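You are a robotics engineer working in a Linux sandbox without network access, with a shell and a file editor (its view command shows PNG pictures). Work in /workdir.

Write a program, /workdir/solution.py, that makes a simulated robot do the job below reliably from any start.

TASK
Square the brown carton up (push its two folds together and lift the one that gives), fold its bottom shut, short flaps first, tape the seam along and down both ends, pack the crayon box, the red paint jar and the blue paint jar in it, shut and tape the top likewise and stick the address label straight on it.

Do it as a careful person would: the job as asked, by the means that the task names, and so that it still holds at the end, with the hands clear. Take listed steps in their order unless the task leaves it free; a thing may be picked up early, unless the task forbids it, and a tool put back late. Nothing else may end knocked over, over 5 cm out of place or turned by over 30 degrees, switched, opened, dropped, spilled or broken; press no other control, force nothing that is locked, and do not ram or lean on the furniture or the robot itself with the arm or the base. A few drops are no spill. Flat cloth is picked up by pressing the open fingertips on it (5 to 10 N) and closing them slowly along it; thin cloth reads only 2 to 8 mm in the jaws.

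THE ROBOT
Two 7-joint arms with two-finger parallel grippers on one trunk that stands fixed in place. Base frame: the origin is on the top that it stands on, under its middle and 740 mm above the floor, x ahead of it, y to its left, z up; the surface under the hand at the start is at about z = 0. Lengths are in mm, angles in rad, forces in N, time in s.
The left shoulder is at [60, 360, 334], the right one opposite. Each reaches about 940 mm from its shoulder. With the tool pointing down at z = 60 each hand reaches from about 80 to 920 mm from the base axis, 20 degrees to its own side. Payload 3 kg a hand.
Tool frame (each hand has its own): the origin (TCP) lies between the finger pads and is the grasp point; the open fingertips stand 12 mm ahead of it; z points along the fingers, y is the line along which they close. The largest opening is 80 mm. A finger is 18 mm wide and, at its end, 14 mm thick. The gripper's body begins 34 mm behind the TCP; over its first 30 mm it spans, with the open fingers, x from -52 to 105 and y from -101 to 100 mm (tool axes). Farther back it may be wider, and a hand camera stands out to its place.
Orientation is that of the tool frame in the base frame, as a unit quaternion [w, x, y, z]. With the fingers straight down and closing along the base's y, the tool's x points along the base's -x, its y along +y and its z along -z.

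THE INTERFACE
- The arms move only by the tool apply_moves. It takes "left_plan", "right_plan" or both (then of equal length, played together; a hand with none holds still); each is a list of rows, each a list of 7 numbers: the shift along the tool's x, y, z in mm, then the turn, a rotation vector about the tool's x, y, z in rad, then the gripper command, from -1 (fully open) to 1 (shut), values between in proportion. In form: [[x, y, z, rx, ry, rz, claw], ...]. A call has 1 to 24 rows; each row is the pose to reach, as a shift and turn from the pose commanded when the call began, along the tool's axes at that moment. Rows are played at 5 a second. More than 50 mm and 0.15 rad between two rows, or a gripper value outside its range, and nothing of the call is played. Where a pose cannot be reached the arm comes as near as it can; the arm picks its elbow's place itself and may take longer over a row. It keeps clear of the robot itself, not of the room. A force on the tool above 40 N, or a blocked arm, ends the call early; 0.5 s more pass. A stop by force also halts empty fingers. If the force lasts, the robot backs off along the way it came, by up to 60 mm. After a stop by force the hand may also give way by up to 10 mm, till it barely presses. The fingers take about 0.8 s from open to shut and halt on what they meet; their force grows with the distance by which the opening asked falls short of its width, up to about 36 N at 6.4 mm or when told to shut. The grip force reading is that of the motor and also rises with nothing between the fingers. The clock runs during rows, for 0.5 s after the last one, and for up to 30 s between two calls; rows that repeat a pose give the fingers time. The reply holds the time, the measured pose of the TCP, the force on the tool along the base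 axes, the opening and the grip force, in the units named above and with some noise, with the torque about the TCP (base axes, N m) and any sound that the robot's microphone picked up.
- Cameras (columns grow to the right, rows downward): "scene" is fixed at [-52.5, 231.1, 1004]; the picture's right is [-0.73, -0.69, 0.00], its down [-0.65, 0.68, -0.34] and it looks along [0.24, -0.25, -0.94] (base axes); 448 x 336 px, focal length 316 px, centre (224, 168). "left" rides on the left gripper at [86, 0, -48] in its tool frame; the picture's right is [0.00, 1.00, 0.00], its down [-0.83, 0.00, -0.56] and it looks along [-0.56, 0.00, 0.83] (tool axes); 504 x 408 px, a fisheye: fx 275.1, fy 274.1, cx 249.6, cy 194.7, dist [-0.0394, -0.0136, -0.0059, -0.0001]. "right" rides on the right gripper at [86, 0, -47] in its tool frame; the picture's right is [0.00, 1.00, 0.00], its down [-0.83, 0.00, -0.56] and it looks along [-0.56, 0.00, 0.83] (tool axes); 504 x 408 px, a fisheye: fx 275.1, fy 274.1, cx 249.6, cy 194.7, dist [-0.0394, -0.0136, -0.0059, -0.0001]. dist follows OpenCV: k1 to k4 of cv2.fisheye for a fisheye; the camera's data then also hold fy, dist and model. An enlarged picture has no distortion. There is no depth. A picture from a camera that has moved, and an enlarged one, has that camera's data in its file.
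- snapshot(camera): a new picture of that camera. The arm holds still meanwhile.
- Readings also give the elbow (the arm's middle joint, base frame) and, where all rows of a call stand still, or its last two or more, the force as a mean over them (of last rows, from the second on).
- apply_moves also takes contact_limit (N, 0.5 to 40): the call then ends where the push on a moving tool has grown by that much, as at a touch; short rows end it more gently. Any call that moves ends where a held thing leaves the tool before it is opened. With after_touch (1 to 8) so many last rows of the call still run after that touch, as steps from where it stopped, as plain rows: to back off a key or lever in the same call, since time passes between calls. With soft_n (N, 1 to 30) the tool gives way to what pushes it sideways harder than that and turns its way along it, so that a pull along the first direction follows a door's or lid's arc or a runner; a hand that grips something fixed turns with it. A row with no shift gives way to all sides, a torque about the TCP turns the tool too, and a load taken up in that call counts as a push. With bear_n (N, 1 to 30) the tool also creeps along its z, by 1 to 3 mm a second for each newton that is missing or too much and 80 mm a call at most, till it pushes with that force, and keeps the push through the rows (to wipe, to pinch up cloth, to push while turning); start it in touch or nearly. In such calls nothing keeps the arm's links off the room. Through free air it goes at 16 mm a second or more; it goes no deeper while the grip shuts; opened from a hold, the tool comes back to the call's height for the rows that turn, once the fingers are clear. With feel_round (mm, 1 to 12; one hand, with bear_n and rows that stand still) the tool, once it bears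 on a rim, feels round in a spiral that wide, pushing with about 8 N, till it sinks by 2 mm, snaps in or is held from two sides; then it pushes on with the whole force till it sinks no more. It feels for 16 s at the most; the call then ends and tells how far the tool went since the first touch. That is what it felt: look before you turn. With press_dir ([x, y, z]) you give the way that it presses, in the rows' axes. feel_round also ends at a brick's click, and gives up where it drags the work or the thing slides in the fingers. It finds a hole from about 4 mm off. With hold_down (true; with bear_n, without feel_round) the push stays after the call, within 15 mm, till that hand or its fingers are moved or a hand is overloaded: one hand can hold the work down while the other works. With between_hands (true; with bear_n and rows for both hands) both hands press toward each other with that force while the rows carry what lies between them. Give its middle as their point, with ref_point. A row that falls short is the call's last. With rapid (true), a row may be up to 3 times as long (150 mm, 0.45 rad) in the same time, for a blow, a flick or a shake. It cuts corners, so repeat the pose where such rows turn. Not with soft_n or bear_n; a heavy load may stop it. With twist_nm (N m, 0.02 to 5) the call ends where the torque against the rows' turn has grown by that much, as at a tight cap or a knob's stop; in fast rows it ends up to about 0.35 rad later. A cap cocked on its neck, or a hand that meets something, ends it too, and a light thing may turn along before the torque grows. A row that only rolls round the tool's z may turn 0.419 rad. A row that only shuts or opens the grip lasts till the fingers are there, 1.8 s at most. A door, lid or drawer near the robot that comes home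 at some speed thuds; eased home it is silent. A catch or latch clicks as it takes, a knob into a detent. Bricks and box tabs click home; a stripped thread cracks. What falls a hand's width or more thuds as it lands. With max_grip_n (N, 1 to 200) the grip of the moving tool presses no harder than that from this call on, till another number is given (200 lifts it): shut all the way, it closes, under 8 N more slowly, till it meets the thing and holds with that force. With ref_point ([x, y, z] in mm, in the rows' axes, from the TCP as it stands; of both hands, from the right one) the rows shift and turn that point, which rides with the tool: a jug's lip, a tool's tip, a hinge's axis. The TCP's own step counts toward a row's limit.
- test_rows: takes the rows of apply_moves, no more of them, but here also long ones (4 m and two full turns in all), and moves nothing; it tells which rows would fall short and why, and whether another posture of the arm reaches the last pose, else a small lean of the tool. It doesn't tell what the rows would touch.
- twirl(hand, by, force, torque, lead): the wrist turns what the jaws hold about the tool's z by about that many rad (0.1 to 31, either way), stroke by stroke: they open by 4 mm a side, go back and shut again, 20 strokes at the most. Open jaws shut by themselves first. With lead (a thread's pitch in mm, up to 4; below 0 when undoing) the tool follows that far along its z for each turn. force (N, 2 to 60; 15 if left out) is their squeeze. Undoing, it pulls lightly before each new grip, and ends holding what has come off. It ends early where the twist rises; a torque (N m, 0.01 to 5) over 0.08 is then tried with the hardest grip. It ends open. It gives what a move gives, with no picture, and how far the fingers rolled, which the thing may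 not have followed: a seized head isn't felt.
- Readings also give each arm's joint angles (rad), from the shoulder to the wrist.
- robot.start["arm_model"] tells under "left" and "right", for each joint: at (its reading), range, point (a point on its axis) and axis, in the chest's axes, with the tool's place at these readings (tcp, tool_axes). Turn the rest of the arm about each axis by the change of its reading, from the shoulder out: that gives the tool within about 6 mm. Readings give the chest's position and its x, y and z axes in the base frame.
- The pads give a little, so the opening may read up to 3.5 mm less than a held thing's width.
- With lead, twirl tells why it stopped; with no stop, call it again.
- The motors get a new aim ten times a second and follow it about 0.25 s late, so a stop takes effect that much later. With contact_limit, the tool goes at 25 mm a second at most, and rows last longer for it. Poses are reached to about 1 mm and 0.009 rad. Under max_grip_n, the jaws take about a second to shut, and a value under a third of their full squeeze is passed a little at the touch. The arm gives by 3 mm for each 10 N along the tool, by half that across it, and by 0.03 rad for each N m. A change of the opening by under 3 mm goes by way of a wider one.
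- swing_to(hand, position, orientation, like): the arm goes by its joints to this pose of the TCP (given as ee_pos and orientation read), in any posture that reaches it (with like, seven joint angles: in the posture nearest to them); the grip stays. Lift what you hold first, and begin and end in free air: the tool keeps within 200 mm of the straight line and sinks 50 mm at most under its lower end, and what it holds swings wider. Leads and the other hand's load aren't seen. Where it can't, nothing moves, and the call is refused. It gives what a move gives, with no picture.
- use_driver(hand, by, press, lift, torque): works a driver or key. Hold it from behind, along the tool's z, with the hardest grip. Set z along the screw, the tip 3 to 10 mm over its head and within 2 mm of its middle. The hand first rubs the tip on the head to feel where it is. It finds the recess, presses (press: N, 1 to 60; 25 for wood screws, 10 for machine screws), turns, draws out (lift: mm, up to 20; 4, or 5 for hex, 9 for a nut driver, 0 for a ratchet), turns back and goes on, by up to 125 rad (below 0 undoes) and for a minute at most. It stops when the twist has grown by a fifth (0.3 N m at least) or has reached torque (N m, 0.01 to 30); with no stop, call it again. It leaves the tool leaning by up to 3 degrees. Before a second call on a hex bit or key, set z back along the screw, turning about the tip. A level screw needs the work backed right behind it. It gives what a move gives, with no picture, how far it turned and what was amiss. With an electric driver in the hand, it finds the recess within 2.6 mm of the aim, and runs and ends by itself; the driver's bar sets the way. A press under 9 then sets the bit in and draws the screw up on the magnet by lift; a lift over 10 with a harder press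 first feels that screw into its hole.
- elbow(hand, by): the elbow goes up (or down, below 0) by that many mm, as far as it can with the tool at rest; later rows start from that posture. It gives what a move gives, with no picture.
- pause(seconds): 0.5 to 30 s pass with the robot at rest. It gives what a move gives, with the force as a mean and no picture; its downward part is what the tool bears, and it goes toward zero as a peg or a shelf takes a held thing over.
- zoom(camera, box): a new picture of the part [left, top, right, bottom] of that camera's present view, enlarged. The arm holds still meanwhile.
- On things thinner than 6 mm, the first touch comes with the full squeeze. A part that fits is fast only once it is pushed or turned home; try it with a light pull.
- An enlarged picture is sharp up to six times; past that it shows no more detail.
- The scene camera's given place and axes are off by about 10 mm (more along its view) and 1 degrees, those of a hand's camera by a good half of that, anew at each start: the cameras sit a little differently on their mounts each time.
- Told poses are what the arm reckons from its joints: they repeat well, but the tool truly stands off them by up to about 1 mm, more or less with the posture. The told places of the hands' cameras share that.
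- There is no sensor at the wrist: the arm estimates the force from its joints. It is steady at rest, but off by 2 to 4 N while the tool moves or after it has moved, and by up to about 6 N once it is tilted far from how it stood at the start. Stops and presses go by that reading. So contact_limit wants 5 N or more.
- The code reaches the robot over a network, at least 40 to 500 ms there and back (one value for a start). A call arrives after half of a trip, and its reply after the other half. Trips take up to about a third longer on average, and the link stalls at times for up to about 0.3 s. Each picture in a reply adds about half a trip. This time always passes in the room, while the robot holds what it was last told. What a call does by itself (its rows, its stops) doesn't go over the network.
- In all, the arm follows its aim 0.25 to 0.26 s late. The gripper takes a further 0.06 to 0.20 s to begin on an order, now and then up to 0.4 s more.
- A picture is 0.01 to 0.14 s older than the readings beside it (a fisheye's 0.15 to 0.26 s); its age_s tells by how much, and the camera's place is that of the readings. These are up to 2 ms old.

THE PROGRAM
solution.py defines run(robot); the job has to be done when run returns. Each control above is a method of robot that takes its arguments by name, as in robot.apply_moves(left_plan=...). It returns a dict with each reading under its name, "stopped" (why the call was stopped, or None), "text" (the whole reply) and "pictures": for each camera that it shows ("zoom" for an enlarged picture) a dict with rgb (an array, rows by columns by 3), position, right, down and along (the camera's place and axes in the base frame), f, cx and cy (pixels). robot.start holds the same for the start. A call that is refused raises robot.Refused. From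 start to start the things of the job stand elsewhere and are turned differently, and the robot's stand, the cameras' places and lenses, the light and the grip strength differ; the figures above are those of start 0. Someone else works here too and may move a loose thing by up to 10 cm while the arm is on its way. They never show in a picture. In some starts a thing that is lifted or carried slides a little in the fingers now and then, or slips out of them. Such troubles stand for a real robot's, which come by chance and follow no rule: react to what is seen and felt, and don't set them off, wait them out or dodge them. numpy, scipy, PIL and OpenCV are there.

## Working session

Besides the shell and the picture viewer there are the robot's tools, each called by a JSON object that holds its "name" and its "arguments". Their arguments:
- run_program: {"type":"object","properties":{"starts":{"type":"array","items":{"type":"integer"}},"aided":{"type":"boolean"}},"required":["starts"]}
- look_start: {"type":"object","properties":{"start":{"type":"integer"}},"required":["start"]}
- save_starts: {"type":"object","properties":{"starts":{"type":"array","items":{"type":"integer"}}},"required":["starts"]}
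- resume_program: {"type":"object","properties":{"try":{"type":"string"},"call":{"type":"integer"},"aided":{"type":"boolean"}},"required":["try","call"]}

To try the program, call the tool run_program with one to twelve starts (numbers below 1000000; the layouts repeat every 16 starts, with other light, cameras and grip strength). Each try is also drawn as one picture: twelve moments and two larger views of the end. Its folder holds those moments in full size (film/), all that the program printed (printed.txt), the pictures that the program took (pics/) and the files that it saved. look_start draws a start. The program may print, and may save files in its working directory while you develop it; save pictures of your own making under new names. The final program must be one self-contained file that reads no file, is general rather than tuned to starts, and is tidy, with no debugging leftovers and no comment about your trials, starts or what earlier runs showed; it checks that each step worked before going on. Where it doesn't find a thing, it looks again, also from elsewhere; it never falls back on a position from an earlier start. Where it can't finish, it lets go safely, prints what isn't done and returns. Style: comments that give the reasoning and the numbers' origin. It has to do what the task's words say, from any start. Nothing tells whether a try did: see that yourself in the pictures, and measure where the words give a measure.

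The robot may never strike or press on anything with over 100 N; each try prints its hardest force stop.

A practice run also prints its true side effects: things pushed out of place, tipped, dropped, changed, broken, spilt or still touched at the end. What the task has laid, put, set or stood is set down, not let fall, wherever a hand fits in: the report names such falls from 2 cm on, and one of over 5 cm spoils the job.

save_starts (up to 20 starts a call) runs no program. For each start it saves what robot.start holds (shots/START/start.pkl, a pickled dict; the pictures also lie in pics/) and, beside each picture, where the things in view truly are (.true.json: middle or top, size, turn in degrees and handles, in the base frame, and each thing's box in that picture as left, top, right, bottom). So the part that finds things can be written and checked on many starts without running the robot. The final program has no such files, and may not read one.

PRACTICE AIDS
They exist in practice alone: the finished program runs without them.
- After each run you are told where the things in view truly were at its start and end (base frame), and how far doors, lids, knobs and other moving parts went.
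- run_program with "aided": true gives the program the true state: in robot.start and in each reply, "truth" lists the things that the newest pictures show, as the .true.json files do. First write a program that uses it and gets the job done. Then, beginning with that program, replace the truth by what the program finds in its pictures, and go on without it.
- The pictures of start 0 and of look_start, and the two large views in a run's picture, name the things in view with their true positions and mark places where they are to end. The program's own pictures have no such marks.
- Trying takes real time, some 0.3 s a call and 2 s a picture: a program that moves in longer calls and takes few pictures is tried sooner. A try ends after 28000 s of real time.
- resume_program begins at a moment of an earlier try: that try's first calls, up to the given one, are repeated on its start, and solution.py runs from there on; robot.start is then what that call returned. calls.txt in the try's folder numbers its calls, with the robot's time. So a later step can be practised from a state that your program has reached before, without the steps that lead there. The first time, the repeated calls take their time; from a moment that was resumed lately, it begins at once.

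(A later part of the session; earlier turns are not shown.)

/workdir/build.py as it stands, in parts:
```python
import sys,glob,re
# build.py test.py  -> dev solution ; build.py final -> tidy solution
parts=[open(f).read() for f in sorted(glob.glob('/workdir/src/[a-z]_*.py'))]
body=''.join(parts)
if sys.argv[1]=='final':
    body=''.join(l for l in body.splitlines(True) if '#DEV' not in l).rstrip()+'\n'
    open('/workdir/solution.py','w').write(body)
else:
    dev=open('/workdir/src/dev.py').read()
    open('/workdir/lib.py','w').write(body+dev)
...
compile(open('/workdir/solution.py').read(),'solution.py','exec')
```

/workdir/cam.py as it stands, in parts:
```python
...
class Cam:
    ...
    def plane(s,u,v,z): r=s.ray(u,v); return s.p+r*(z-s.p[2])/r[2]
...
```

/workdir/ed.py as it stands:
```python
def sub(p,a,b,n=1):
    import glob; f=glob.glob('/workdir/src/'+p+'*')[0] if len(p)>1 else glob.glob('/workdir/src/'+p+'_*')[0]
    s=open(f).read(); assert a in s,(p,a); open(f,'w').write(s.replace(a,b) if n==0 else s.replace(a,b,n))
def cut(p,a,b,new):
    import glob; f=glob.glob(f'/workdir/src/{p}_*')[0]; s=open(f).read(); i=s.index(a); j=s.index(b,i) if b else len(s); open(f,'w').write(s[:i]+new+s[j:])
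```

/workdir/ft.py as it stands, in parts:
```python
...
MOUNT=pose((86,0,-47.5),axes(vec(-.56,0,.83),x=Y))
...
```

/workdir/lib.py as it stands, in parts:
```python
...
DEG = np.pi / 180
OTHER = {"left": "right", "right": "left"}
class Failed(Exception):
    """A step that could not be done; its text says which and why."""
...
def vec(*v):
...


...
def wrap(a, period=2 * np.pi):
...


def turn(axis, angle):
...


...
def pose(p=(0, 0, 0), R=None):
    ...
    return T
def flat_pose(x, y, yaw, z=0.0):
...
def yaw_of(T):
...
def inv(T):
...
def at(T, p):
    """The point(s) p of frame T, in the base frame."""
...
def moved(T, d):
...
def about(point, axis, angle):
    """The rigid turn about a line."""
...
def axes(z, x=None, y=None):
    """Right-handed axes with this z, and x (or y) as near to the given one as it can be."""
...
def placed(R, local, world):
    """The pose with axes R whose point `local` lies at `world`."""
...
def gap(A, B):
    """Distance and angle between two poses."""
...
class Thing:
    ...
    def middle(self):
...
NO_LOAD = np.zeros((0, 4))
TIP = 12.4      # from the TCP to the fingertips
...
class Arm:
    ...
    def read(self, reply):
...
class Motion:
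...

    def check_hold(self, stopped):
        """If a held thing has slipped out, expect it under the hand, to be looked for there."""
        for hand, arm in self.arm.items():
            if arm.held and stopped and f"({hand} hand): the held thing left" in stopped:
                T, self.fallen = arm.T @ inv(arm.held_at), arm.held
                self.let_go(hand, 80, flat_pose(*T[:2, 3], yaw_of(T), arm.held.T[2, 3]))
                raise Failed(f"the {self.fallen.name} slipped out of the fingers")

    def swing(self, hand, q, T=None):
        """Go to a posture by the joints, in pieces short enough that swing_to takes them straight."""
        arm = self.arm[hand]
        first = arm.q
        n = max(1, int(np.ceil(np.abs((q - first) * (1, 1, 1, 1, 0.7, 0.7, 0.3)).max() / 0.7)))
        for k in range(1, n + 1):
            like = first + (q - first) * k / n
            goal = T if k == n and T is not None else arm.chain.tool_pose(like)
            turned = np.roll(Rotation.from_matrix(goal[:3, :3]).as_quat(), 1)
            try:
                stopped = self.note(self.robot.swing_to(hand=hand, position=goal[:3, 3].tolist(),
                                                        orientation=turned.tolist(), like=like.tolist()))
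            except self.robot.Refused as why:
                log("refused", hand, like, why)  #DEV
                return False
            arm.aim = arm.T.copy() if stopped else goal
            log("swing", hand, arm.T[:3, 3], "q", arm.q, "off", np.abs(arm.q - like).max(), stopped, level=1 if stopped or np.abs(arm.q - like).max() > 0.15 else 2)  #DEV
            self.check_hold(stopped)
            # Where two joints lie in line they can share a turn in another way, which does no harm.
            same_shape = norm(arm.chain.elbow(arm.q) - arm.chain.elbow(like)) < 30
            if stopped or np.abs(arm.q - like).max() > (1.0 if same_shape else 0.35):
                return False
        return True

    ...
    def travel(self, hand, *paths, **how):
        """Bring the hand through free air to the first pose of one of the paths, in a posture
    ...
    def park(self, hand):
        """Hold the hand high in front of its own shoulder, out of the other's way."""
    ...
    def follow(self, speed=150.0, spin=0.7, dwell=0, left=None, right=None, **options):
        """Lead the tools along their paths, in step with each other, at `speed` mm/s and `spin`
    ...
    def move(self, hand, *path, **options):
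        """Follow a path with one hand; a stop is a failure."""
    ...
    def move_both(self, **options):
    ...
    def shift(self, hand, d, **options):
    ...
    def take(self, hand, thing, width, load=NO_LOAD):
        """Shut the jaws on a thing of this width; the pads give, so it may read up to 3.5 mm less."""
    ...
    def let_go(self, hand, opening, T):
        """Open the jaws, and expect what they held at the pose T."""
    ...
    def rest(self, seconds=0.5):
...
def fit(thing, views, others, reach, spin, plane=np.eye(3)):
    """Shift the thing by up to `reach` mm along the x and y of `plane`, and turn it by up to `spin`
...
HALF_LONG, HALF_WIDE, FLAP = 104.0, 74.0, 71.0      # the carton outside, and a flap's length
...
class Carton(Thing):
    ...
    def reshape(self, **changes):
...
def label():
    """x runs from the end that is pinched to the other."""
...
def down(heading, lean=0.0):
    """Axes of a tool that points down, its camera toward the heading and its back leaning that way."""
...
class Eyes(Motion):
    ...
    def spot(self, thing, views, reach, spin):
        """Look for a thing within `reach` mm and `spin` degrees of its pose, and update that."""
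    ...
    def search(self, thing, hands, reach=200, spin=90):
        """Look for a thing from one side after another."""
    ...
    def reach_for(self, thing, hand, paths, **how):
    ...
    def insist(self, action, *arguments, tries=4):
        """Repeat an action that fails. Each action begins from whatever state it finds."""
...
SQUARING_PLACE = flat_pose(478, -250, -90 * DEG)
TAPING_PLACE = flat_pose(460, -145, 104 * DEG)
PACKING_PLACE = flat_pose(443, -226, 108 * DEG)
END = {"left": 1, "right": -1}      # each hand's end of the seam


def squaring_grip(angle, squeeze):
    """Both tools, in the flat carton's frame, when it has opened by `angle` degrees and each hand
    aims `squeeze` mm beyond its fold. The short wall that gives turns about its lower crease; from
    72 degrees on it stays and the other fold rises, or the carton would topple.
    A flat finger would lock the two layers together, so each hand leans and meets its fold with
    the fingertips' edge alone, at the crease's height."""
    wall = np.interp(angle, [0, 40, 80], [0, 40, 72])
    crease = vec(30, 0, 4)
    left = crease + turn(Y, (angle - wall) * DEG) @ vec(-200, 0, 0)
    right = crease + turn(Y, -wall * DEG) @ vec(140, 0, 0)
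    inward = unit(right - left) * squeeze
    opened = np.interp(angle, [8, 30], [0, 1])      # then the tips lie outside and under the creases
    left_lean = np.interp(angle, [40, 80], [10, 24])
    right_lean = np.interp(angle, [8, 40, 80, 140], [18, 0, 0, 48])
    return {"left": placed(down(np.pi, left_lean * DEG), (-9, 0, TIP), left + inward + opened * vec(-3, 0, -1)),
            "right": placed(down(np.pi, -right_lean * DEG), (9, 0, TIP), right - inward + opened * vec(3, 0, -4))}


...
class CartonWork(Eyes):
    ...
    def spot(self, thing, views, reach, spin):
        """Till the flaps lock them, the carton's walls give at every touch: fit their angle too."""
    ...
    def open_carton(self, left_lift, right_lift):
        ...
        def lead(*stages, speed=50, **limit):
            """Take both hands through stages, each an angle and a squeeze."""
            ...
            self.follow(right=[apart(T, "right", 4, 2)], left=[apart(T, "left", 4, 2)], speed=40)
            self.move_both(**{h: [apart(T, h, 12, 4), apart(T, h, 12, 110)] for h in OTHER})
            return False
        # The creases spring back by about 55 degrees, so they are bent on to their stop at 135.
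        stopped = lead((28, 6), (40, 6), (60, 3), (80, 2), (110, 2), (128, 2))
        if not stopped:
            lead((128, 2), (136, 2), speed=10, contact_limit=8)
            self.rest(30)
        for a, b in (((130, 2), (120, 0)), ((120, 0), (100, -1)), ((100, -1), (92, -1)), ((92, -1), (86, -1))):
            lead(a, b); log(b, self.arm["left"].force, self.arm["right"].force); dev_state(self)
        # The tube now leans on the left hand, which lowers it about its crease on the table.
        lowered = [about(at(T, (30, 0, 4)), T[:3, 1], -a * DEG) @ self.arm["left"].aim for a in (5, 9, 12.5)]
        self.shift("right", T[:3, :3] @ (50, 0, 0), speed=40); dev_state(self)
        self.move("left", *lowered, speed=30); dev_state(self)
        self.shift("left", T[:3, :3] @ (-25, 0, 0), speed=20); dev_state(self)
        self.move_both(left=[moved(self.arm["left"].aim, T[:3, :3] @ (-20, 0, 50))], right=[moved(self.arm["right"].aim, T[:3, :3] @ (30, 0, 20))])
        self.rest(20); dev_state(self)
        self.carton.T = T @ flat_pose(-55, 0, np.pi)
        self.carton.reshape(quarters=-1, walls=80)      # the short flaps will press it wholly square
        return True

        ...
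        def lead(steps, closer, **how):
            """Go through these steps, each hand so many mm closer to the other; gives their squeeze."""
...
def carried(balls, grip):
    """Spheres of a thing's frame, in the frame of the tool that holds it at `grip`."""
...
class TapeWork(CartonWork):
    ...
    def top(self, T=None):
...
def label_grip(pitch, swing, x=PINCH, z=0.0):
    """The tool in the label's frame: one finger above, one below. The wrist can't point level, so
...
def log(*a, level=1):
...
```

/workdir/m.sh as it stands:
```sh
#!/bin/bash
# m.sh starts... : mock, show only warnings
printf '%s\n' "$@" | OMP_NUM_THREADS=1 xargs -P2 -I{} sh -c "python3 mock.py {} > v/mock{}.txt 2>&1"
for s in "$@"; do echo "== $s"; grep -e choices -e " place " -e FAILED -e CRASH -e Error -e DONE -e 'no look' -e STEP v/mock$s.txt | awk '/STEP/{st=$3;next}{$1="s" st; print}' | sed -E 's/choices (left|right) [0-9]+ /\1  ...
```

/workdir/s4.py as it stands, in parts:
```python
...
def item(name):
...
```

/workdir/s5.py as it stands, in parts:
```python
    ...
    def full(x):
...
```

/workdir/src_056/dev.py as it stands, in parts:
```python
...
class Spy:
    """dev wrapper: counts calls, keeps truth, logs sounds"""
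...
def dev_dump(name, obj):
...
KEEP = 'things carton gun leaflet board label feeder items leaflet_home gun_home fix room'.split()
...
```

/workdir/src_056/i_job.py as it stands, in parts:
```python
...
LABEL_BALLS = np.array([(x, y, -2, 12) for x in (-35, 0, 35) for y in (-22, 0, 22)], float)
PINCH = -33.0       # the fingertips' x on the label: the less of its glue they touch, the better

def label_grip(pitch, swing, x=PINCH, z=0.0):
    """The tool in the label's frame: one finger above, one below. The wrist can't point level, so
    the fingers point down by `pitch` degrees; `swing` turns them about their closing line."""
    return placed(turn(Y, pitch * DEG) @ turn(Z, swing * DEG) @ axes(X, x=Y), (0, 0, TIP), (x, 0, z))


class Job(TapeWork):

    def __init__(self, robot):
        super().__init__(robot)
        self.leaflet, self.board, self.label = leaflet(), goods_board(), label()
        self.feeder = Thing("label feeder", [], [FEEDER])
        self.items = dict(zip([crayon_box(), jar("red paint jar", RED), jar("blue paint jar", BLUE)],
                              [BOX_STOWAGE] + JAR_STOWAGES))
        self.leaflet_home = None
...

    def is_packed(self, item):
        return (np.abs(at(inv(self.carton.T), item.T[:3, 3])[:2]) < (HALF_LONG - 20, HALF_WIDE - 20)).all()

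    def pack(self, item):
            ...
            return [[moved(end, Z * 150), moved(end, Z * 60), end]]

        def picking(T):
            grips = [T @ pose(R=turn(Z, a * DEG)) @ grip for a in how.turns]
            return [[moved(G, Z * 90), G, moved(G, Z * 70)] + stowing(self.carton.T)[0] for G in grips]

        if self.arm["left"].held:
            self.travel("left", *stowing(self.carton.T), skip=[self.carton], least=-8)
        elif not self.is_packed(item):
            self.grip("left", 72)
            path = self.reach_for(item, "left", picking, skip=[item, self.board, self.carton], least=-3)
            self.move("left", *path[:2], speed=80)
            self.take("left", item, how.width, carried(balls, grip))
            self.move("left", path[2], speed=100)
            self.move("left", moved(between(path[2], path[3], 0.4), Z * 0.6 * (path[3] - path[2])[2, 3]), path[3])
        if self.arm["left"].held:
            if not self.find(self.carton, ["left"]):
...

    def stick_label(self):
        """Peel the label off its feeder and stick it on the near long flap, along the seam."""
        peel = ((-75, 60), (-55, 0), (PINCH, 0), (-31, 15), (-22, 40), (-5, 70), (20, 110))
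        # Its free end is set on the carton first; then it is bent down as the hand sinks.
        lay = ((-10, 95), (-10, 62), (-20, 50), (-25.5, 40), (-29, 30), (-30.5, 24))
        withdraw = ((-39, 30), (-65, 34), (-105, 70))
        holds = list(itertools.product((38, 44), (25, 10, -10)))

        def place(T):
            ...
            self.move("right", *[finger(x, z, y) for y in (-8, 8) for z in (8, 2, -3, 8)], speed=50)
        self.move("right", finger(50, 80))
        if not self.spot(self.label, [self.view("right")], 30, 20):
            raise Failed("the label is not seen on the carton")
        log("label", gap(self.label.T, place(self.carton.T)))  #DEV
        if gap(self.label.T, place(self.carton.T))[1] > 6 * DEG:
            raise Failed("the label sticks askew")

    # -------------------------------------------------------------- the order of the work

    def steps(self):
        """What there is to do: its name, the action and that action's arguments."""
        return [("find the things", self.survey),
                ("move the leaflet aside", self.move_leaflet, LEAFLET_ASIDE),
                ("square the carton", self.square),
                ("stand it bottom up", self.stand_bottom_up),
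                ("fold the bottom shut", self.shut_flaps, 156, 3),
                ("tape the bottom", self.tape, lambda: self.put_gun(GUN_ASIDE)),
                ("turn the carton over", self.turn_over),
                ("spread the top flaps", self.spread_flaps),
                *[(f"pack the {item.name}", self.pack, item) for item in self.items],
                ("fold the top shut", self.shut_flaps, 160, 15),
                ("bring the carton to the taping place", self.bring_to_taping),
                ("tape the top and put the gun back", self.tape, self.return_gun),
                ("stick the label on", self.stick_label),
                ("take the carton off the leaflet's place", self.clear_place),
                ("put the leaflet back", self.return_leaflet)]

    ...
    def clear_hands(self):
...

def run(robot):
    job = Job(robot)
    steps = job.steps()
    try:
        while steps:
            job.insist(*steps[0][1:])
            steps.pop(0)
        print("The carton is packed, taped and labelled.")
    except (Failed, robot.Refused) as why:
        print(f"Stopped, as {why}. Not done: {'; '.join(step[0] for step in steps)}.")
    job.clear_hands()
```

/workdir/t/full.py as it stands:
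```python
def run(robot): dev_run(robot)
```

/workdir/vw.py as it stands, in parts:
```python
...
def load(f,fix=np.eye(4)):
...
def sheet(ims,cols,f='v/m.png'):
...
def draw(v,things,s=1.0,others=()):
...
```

View /workdir/v/m.png

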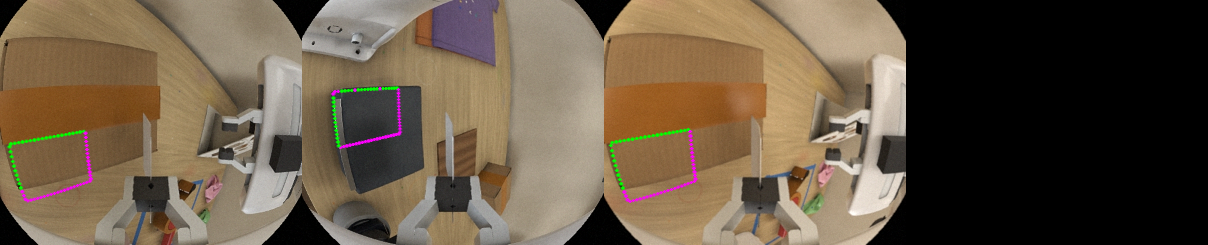

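```bash
cd /workdir && sed -n 1,25p ft.py | cut -c1-170; cat > lb.py <<'E'
from ft import *
import re
from mock import Mock
ims=[]
for s,n in ((12,445),(17,488),(22,434),(26,435)):
    th,views,*_=pickle.load(open(f'runs/056_start{s}/spot{n}_car16.pkl','rb'))
    _,hv,_,t=pickle.load(open(f'runs/056_start{s}/held{n+2}.pkl','rb'))
    L=[l for l in open(f'runs/056_start{s}/log.txt') if 'swing left' in l and int(l.split()[0][1:])<n][-1]
    p=vec(*re.search(r'left \[(.*?)\]',L)[1].split()); tool=pose(p,(hv.told@inv(MOUNT))[:3,:3])
    D=th.T@flat_pose(0,37,np.pi,100)
    swing=min((25,10,-10),key=lambda w:gap(D@label_grip(45,w),tool)[1])
    lab=label(); lab.T=tool@inv(label_grip(0,swing))@about(vec(-15,0,0),Y,5*DEG)
    F,sup=fit(lab,views,[],10,12*DEG,lab.T[:3,:3]); E=inv(lab.T)@F
    print(s,swing,round(sup,2),E[:3,3],round(yaw_of(E)/DEG,1),'true yaw',round(wrap(t['yaw']-yaw_of(lab.T)/DEG,90),1))
    lab.T=F; ims.append(draw(views[0],[lab],.6))
sheet(ims,4)
E
python3 build.py t/full.py; python3 lb.py
```

```text
import sys,pickle,os
os.environ['OMP_NUM_THREADS']='1'
from vw import *
from multiprocessing import Pool
NEW={'carton':lambda t:Carton(**t.shape),'leaflet':lambda t:leaflet(),'tape gun':lambda t:tape_gun(),'label':lambda t:label(),'goods board':lambda t:goods_board(),'crayon
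MOUNT=pose((86,0,-47.5),axes(vec(-.56,0,.83),x=Y))
def get(f):
    thing,views,others,reach,spin,T,t=pickle.load(open(f,'rb')); n=NEW[thing.name](thing); n.T=thing.T
    for v in views:
        if not isinstance(v.robot[-1],Block): v.robot.append(Block((-22,-101,-96),(22,101,-29),v.told@inv(MOUNT)))
    return n,views,others,reach,spin,T,t
def one(f):
    cv2.setNumThreads(1)
    thing,views,others,reach,spin,T0,t=get(f); t0=time.time()
    T,s=fit(thing,views,others,reach,spin); dt=time.time()-t0
    e=''
    if t:
        flat=thing.name=='carton' and thing.shape['walls']<10
        e=at(inv(T),t.get('mid',t['centre']))+X*70*flat
        if thing.name=='carton' and not flat and 'mid' not in t:
            e[0]-=70*np.cos(thing.shape['walls']*DEG)
            if abs(e[1])>40: e[1]-=(2+70*np.sin(thing.shape['walls']*DEG))*np.sign(e[1])
        e=f"{e[0]:.0f},{e[1]:.0f},{wrap(t['yaw']-yaw_of(T)/DEG,90):.1f}"
    rng=np.random.default_rng(0); false=(0,0,0); wide=[]
    for k in range(N):
12 25 0.05 [-10.75   0.25   0.  ] 2.7 true yaw 0.6
17 10 0.92 [ 2.5  -1.25  0.  ] -0.3 true yaw 0.6
22 25 0.0 [-12.75  -0.5    0.  ] 10.0 true yaw 0.1
26 25 0.0 [-10.75  -3.25  -0.  ] 7.0 true yaw 0.5
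```

View /workdir/v/m.png

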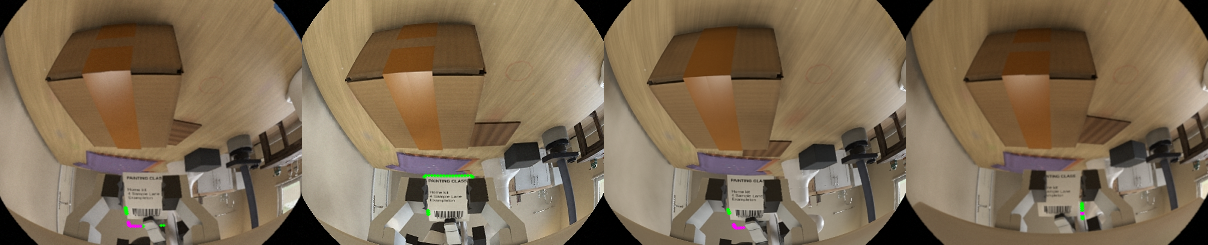

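```bash
cd /workdir && python3 - <<'E'
from ed import *
cut('g','''        for a, b in (((130, 2), (120, 0))''','''        self.carton.reshape(quarters=-1, walls=80)''','''        if stopped or lead((130, 2), (120, 0), (100, -1), (89, -1)):
            raise Failed("the carton stuck while it was squared")
        # It now leans on the left hand, which lowers it gently: a fall would knock it askew again.
        along, holding = T[:3, 0], self.arm["left"].aim
        lowered = [about(at(T, LOWER_CREASE), T[:3, 1], -a * DEG) @ holding for a in (5, 10, 15.5)]
        self.shift("right", along * 50, speed=40)
        self.move("left", *lowered, moved(lowered[-1], -along * 25), speed=25)
        self.move_both(**{h: [moved(self.arm[h].aim, -END[h] * along * 25 + Z * 30)] for h in OTHER})
        self.carton.T = T @ flat_pose(-54, 0, np.pi)
''')
sub('g','walls=80) ','walls=81) ')
sub('g','''    crease = vec(30, 0, 4)
    left = crease + turn(Y, (angle - wall) * DEG) @ vec(-200, 0, 0)
    right = crease + turn(Y, -wall * DEG) @ vec(140, 0, 0)''','''    left = LOWER_CREASE + turn(Y, (angle - wall) * DEG) @ vec(-200, 0, 0)
    right = LOWER_CREASE + turn(Y, -wall * DEG) @ vec(140, 0, 0)''')
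sub('g','''END = {"left": 1, "right": -1}      # each hand's end of the seam
''','''END = {"left": 1, "right": -1}      # each hand's end of the seam
LOWER_CREASE = vec(30, 0, 4)        # of the flat carton, between its long and its short lower wall
''')
cut('c','''    def check_hold''','''    def swing''','''    def check_hold(self, stopped):
        """If a held thing has slipped out, expect it under the hand, to be looked for there.
        The robot also reports a loss when a thing only shifts, so the jaws must be empty as well."""
        for hand, arm in self.arm.items():
            if arm.held and stopped and f"({hand} hand): the held thing left" in stopped:
                self.rest(1)
                log("lost?", arm.width)  #DEV
                if arm.width < 0.1:
                    T, self.fallen = arm.T @ inv(arm.held_at), arm.held
                    self.let_go(hand, 80, flat_pose(*T[:2, 3], yaw_of(T), arm.held.T[2, 3]))
                    raise Failed(f"the {self.fallen.name} slipped out of the fingers")

''')
cut('i','''    def stick_label''','''    # -------------------------------------------------------------- the order''','''    def label_place(self):
        """On the long flap nearer to the robot, along the seam."""
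        return self.top() @ flat_pose(0, HALF_WIDE / 2, np.pi)

    def over_label(self, x, z, y=0):
        """The right tool, with the edge of its fingertips at this point of the label's place."""
        return self.label_place() @ placed(down(0, 25 * DEG), (9, 0, TIP), (x, y, z))

    def peel_label(self):
        """Pinch the end that overhangs the feeder, and draw it up and over."""
        holds = list(itertools.product((38, 44), (25, 10, -10)))

        def paths(T):
            return [[T @ label_tilt(pitch, *p) @ label_grip(swing) for p in PEEL] for pitch, swing in holds]

        self.grip("left", 24)
        self.park("right")
        path = self.reach_for(self.label, "left", paths, skip=[self.label, self.feeder])
        grip = label_grip(holds[np.argmin([gap(other[0], path[0])[1] for other in paths(self.label.T)])][1])
        self.move("left", *path[:3], speed=50)
        self.follow(left=[(moved(path[2], Z * 3), 0)], speed=5, dwell=5)    # the end bends up in the jaws
        for T in path[3:]:      # a call for each, since the robot may stop as the label settles in the jaws
            self.follow(left=[T], speed=40)
        self.take("left", self.label, 0.3, carried(LABEL_BALLS, grip))
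        self.arm["left"].held_at = grip

    def lay_label(self):
        """The left hand lays the label down, and lets go while the right one holds it there."""
        arm = self.arm["left"]

        def poses(steps):
            return [self.label_place() @ label_tilt(45, *p) @ arm.held_at for p in steps]

        self.travel("left", poses([(-60, 130)] + LAY), load=NO_LOAD, least=-5, fingers=False)
        self.grip("right", 80)
        self.reach_for(self.carton, "right", lambda T: [[self.over_label(*p) for p in ((105, 170), (30, 30), (30, 0))]],
                       least=-5)
        self.move("left", *poses(LAY[:1]))
        # The right camera faces the label, and sees whether it has turned in the jaws.
        view, hanging = self.view("right"), label()
        view.robot, hanging.T = [], arm.T @ inv(arm.held_at) @ label_tilt(4)    # it droops that much
        seen, support = fit(hanging, [view], [], 10, 15 * DEG, hanging.T[:3, :3])
        log("hanging", support, (inv(hanging.T) @ seen)[:3, 3], yaw_of(inv(hanging.T) @ seen) / DEG); dev_dump("hang", (hanging, view, seen))  #DEV
        if support > 0.6:
            arm.held_at = about(PINCH * X, Z, -yaw_of(inv(hanging.T) @ seen)) @ arm.held_at
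        for T in poses(LAY):
            self.follow(left=[T], speed=30)
        self.move("right", (self.over_label(90, 80), 24), self.over_label(30, 30), self.over_label(30, 6), speed=80)
        self.follow(right=[self.over_label(30, -3)], speed=20)
        self.let_go("left", 12, self.label_place())
        self.move("left", *poses(WITHDRAW[:2]), speed=20)
        self.move("left", *poses(WITHDRAW[2:]))
        self.move("right", self.over_label(30, 15))

    def place_label(self):
        if self.is_packed(self.label):
            return
        if not self.arm["left"].held:
            self.peel_label()
        self.lay_label()

    def press_label(self):
        """Press the label on all over, and see that it lies straight."""
        self.park("left")
        self.grip("right", 24)
        for x in (38, 12, -14, -40):
            self.move("right", *[self.over_label(x, z, y) for y in (-8, 8) for z in (8, 2, -3, 8)], speed=50)
        self.move("right", (self.over_label(50, 80), 80))
        if not self.spot(self.label, [self.view("right")], 30, 20):
            raise Failed("the label is not seen on the carton")
        log("label", gap(self.label.T, self.label_place())[0], gap(self.label.T, self.label_place())[1] / DEG)  #DEV
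        if gap(self.label.T, self.label_place())[1] > 6 * DEG:
            raise Failed("the label sticks askew")

''')
cut('i','''

def label_grip''','''class Job''','''# Ways of the pinched point, as x and z from the label's middle. When the label is laid, its free
# end meets the carton first; then it bends down flat as the hand sinks.
PEEL = [(-75, 60), (-55, 0), (PINCH, 0), (-31, 15), (-22, 40), (-5, 70), (20, 110)]
LAY = [(-10, 95), (-10, 62), (-20, 50), (-25.5, 40), (-29, 30), (-30.5, 24)]
WITHDRAW = [(-39, 30), (-65, 34), (-105, 70)]


def label_grip(swing):
    """The tool on the label: one finger above, one below, turned by `swing` degrees in its plane."""
    return placed(turn(Z, swing * DEG) @ axes(X, x=Y), (0, 0, TIP), PINCH * X)


def label_tilt(pitch, x=PINCH, z=0.0):
    """The label tipped down by `pitch` degrees about its pinched point, with that point at x, z.
    The wrist can't point level, so the label is always held tipped."""
    return placed(turn(Y, pitch * DEG), PINCH * X, (x, 0, z))


''')
s=open('src/i_job.py').read()
s=s.replace('self.is_packed(','self.at_carton(').replace('''    def is_packed(self, item):
        return (np.abs(at(inv(self.carton.T), item.T[:3, 3])[:2])''','''    def at_carton(self, thing):
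        """Whether the thing lies in or on the carton."""
        return (np.abs(at(inv(self.carton.T), thing.T[:3, 3])[:2])''')
s=s.replace('''                ("stick the label on", self.stick_label),
''','''                ("lay the label on", self.place_label),
                ("press the label on", self.press_label),
''')
s=s[:s.index('def run(robot)')]+'''def run(robot):
    job = Job(robot)
    undone = []
    for name, *action in job.steps():
        # Till the carton is sealed, each step needs the ones before it; the rest is worth doing anyway.
        if undone and not job.carton.shape["lower"] == job.carton.shape["long"] == 90:
            undone.append(name)
            continue
        try:
            dev_step(job, name)  #DEV
            job.insist(*action)
        except (Failed, robot.Refused) as why:
            print(f"Could not {name}, as {why}.")
            undone.append(name)
            job.clear_hands()
    job.clear_hands()
    print(f"Not done: {'; '.join(undone)}." if undone else "The carton is packed, taped and labelled.")
'''
open('src/i_job.py','w').write(s)
open('src/dev.py','a').write('''def dev_step(job, name):
    k = [s[0] for s in job.steps()].index(name)
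    log('STEP', k, name, 'clock', getattr(job, 'clock', 0), 'cpu', round(time.process_time()))
    dev_dump(f'step{k}', {n: getattr(job, n) for n in KEEP})
''')
open('t/full.py','w').write('''_run = run
def run(robot):
    try: _run(Spy(robot)); log('DONE')
    except Exception: log('CRASH', traceback.format_exc()[-900:]); raise
''')
E
cat build.py; python3 build.py t/full.py; ./m.sh 3 8
```

```text
import sys,glob,re
# build.py test.py  -> dev solution ; build.py final -> tidy solution
parts=[open(f).read() for f in sorted(glob.glob('/workdir/src/[a-z]_*.py'))]
body=''.join(parts)
if sys.argv[1]=='final':
    body=''.join(l for l in body.splitlines(True) if '#DEV' not in l).rstrip()+'\n'
    open('/workdir/solution.py','w').write(body)
else:
    dev=open('/workdir/src/dev.py').read()
    open('/workdir/lib.py','w').write(body+dev)
    open('/workdir/solution.py','w').write(body+dev+''.join(open(f).read() for f in sys.argv[1:]))
compile(open('/workdir/solution.py').read(),'solution.py','exec')
== 3
s3 place [460.0 -145.0] 108.5 5.42;s3 place [452.0 -145.0] 108.5 6;s6 place [443.0 -226.0] 108.0 6;s12 place [460.0 -145.0] 104.0 6;s16 place [290.0 -130.0] 100.0 6;s17 DONE;
== 8
s3 place [460.0 -145.0] 108.5 5.44;s3 place [452.0 -145.0] 108.5 6;s6 place [443.0 -226.0] 108.0 6;s12 place [460.0 -145.0] 104.0 6;s16 place [290.0 -130.0] 100.0 6;s17 DONE;
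```

```bash
cd /workdir && python3 - <<'E'
from ed import *
sub('i','''        self.let_go("left", 12, self.label_place())
''','''        self.let_go("left", 12, self.label_place())
        self.things.remove(self.label)
''')
sub('g','TAPING_PLACE = flat_pose(460, -145, 104 * DEG)','TAPING_PLACE = flat_pose(457, -146, 104 * DEG)')
E
python3 build.py t/full.py
```

```text
(no output)
```

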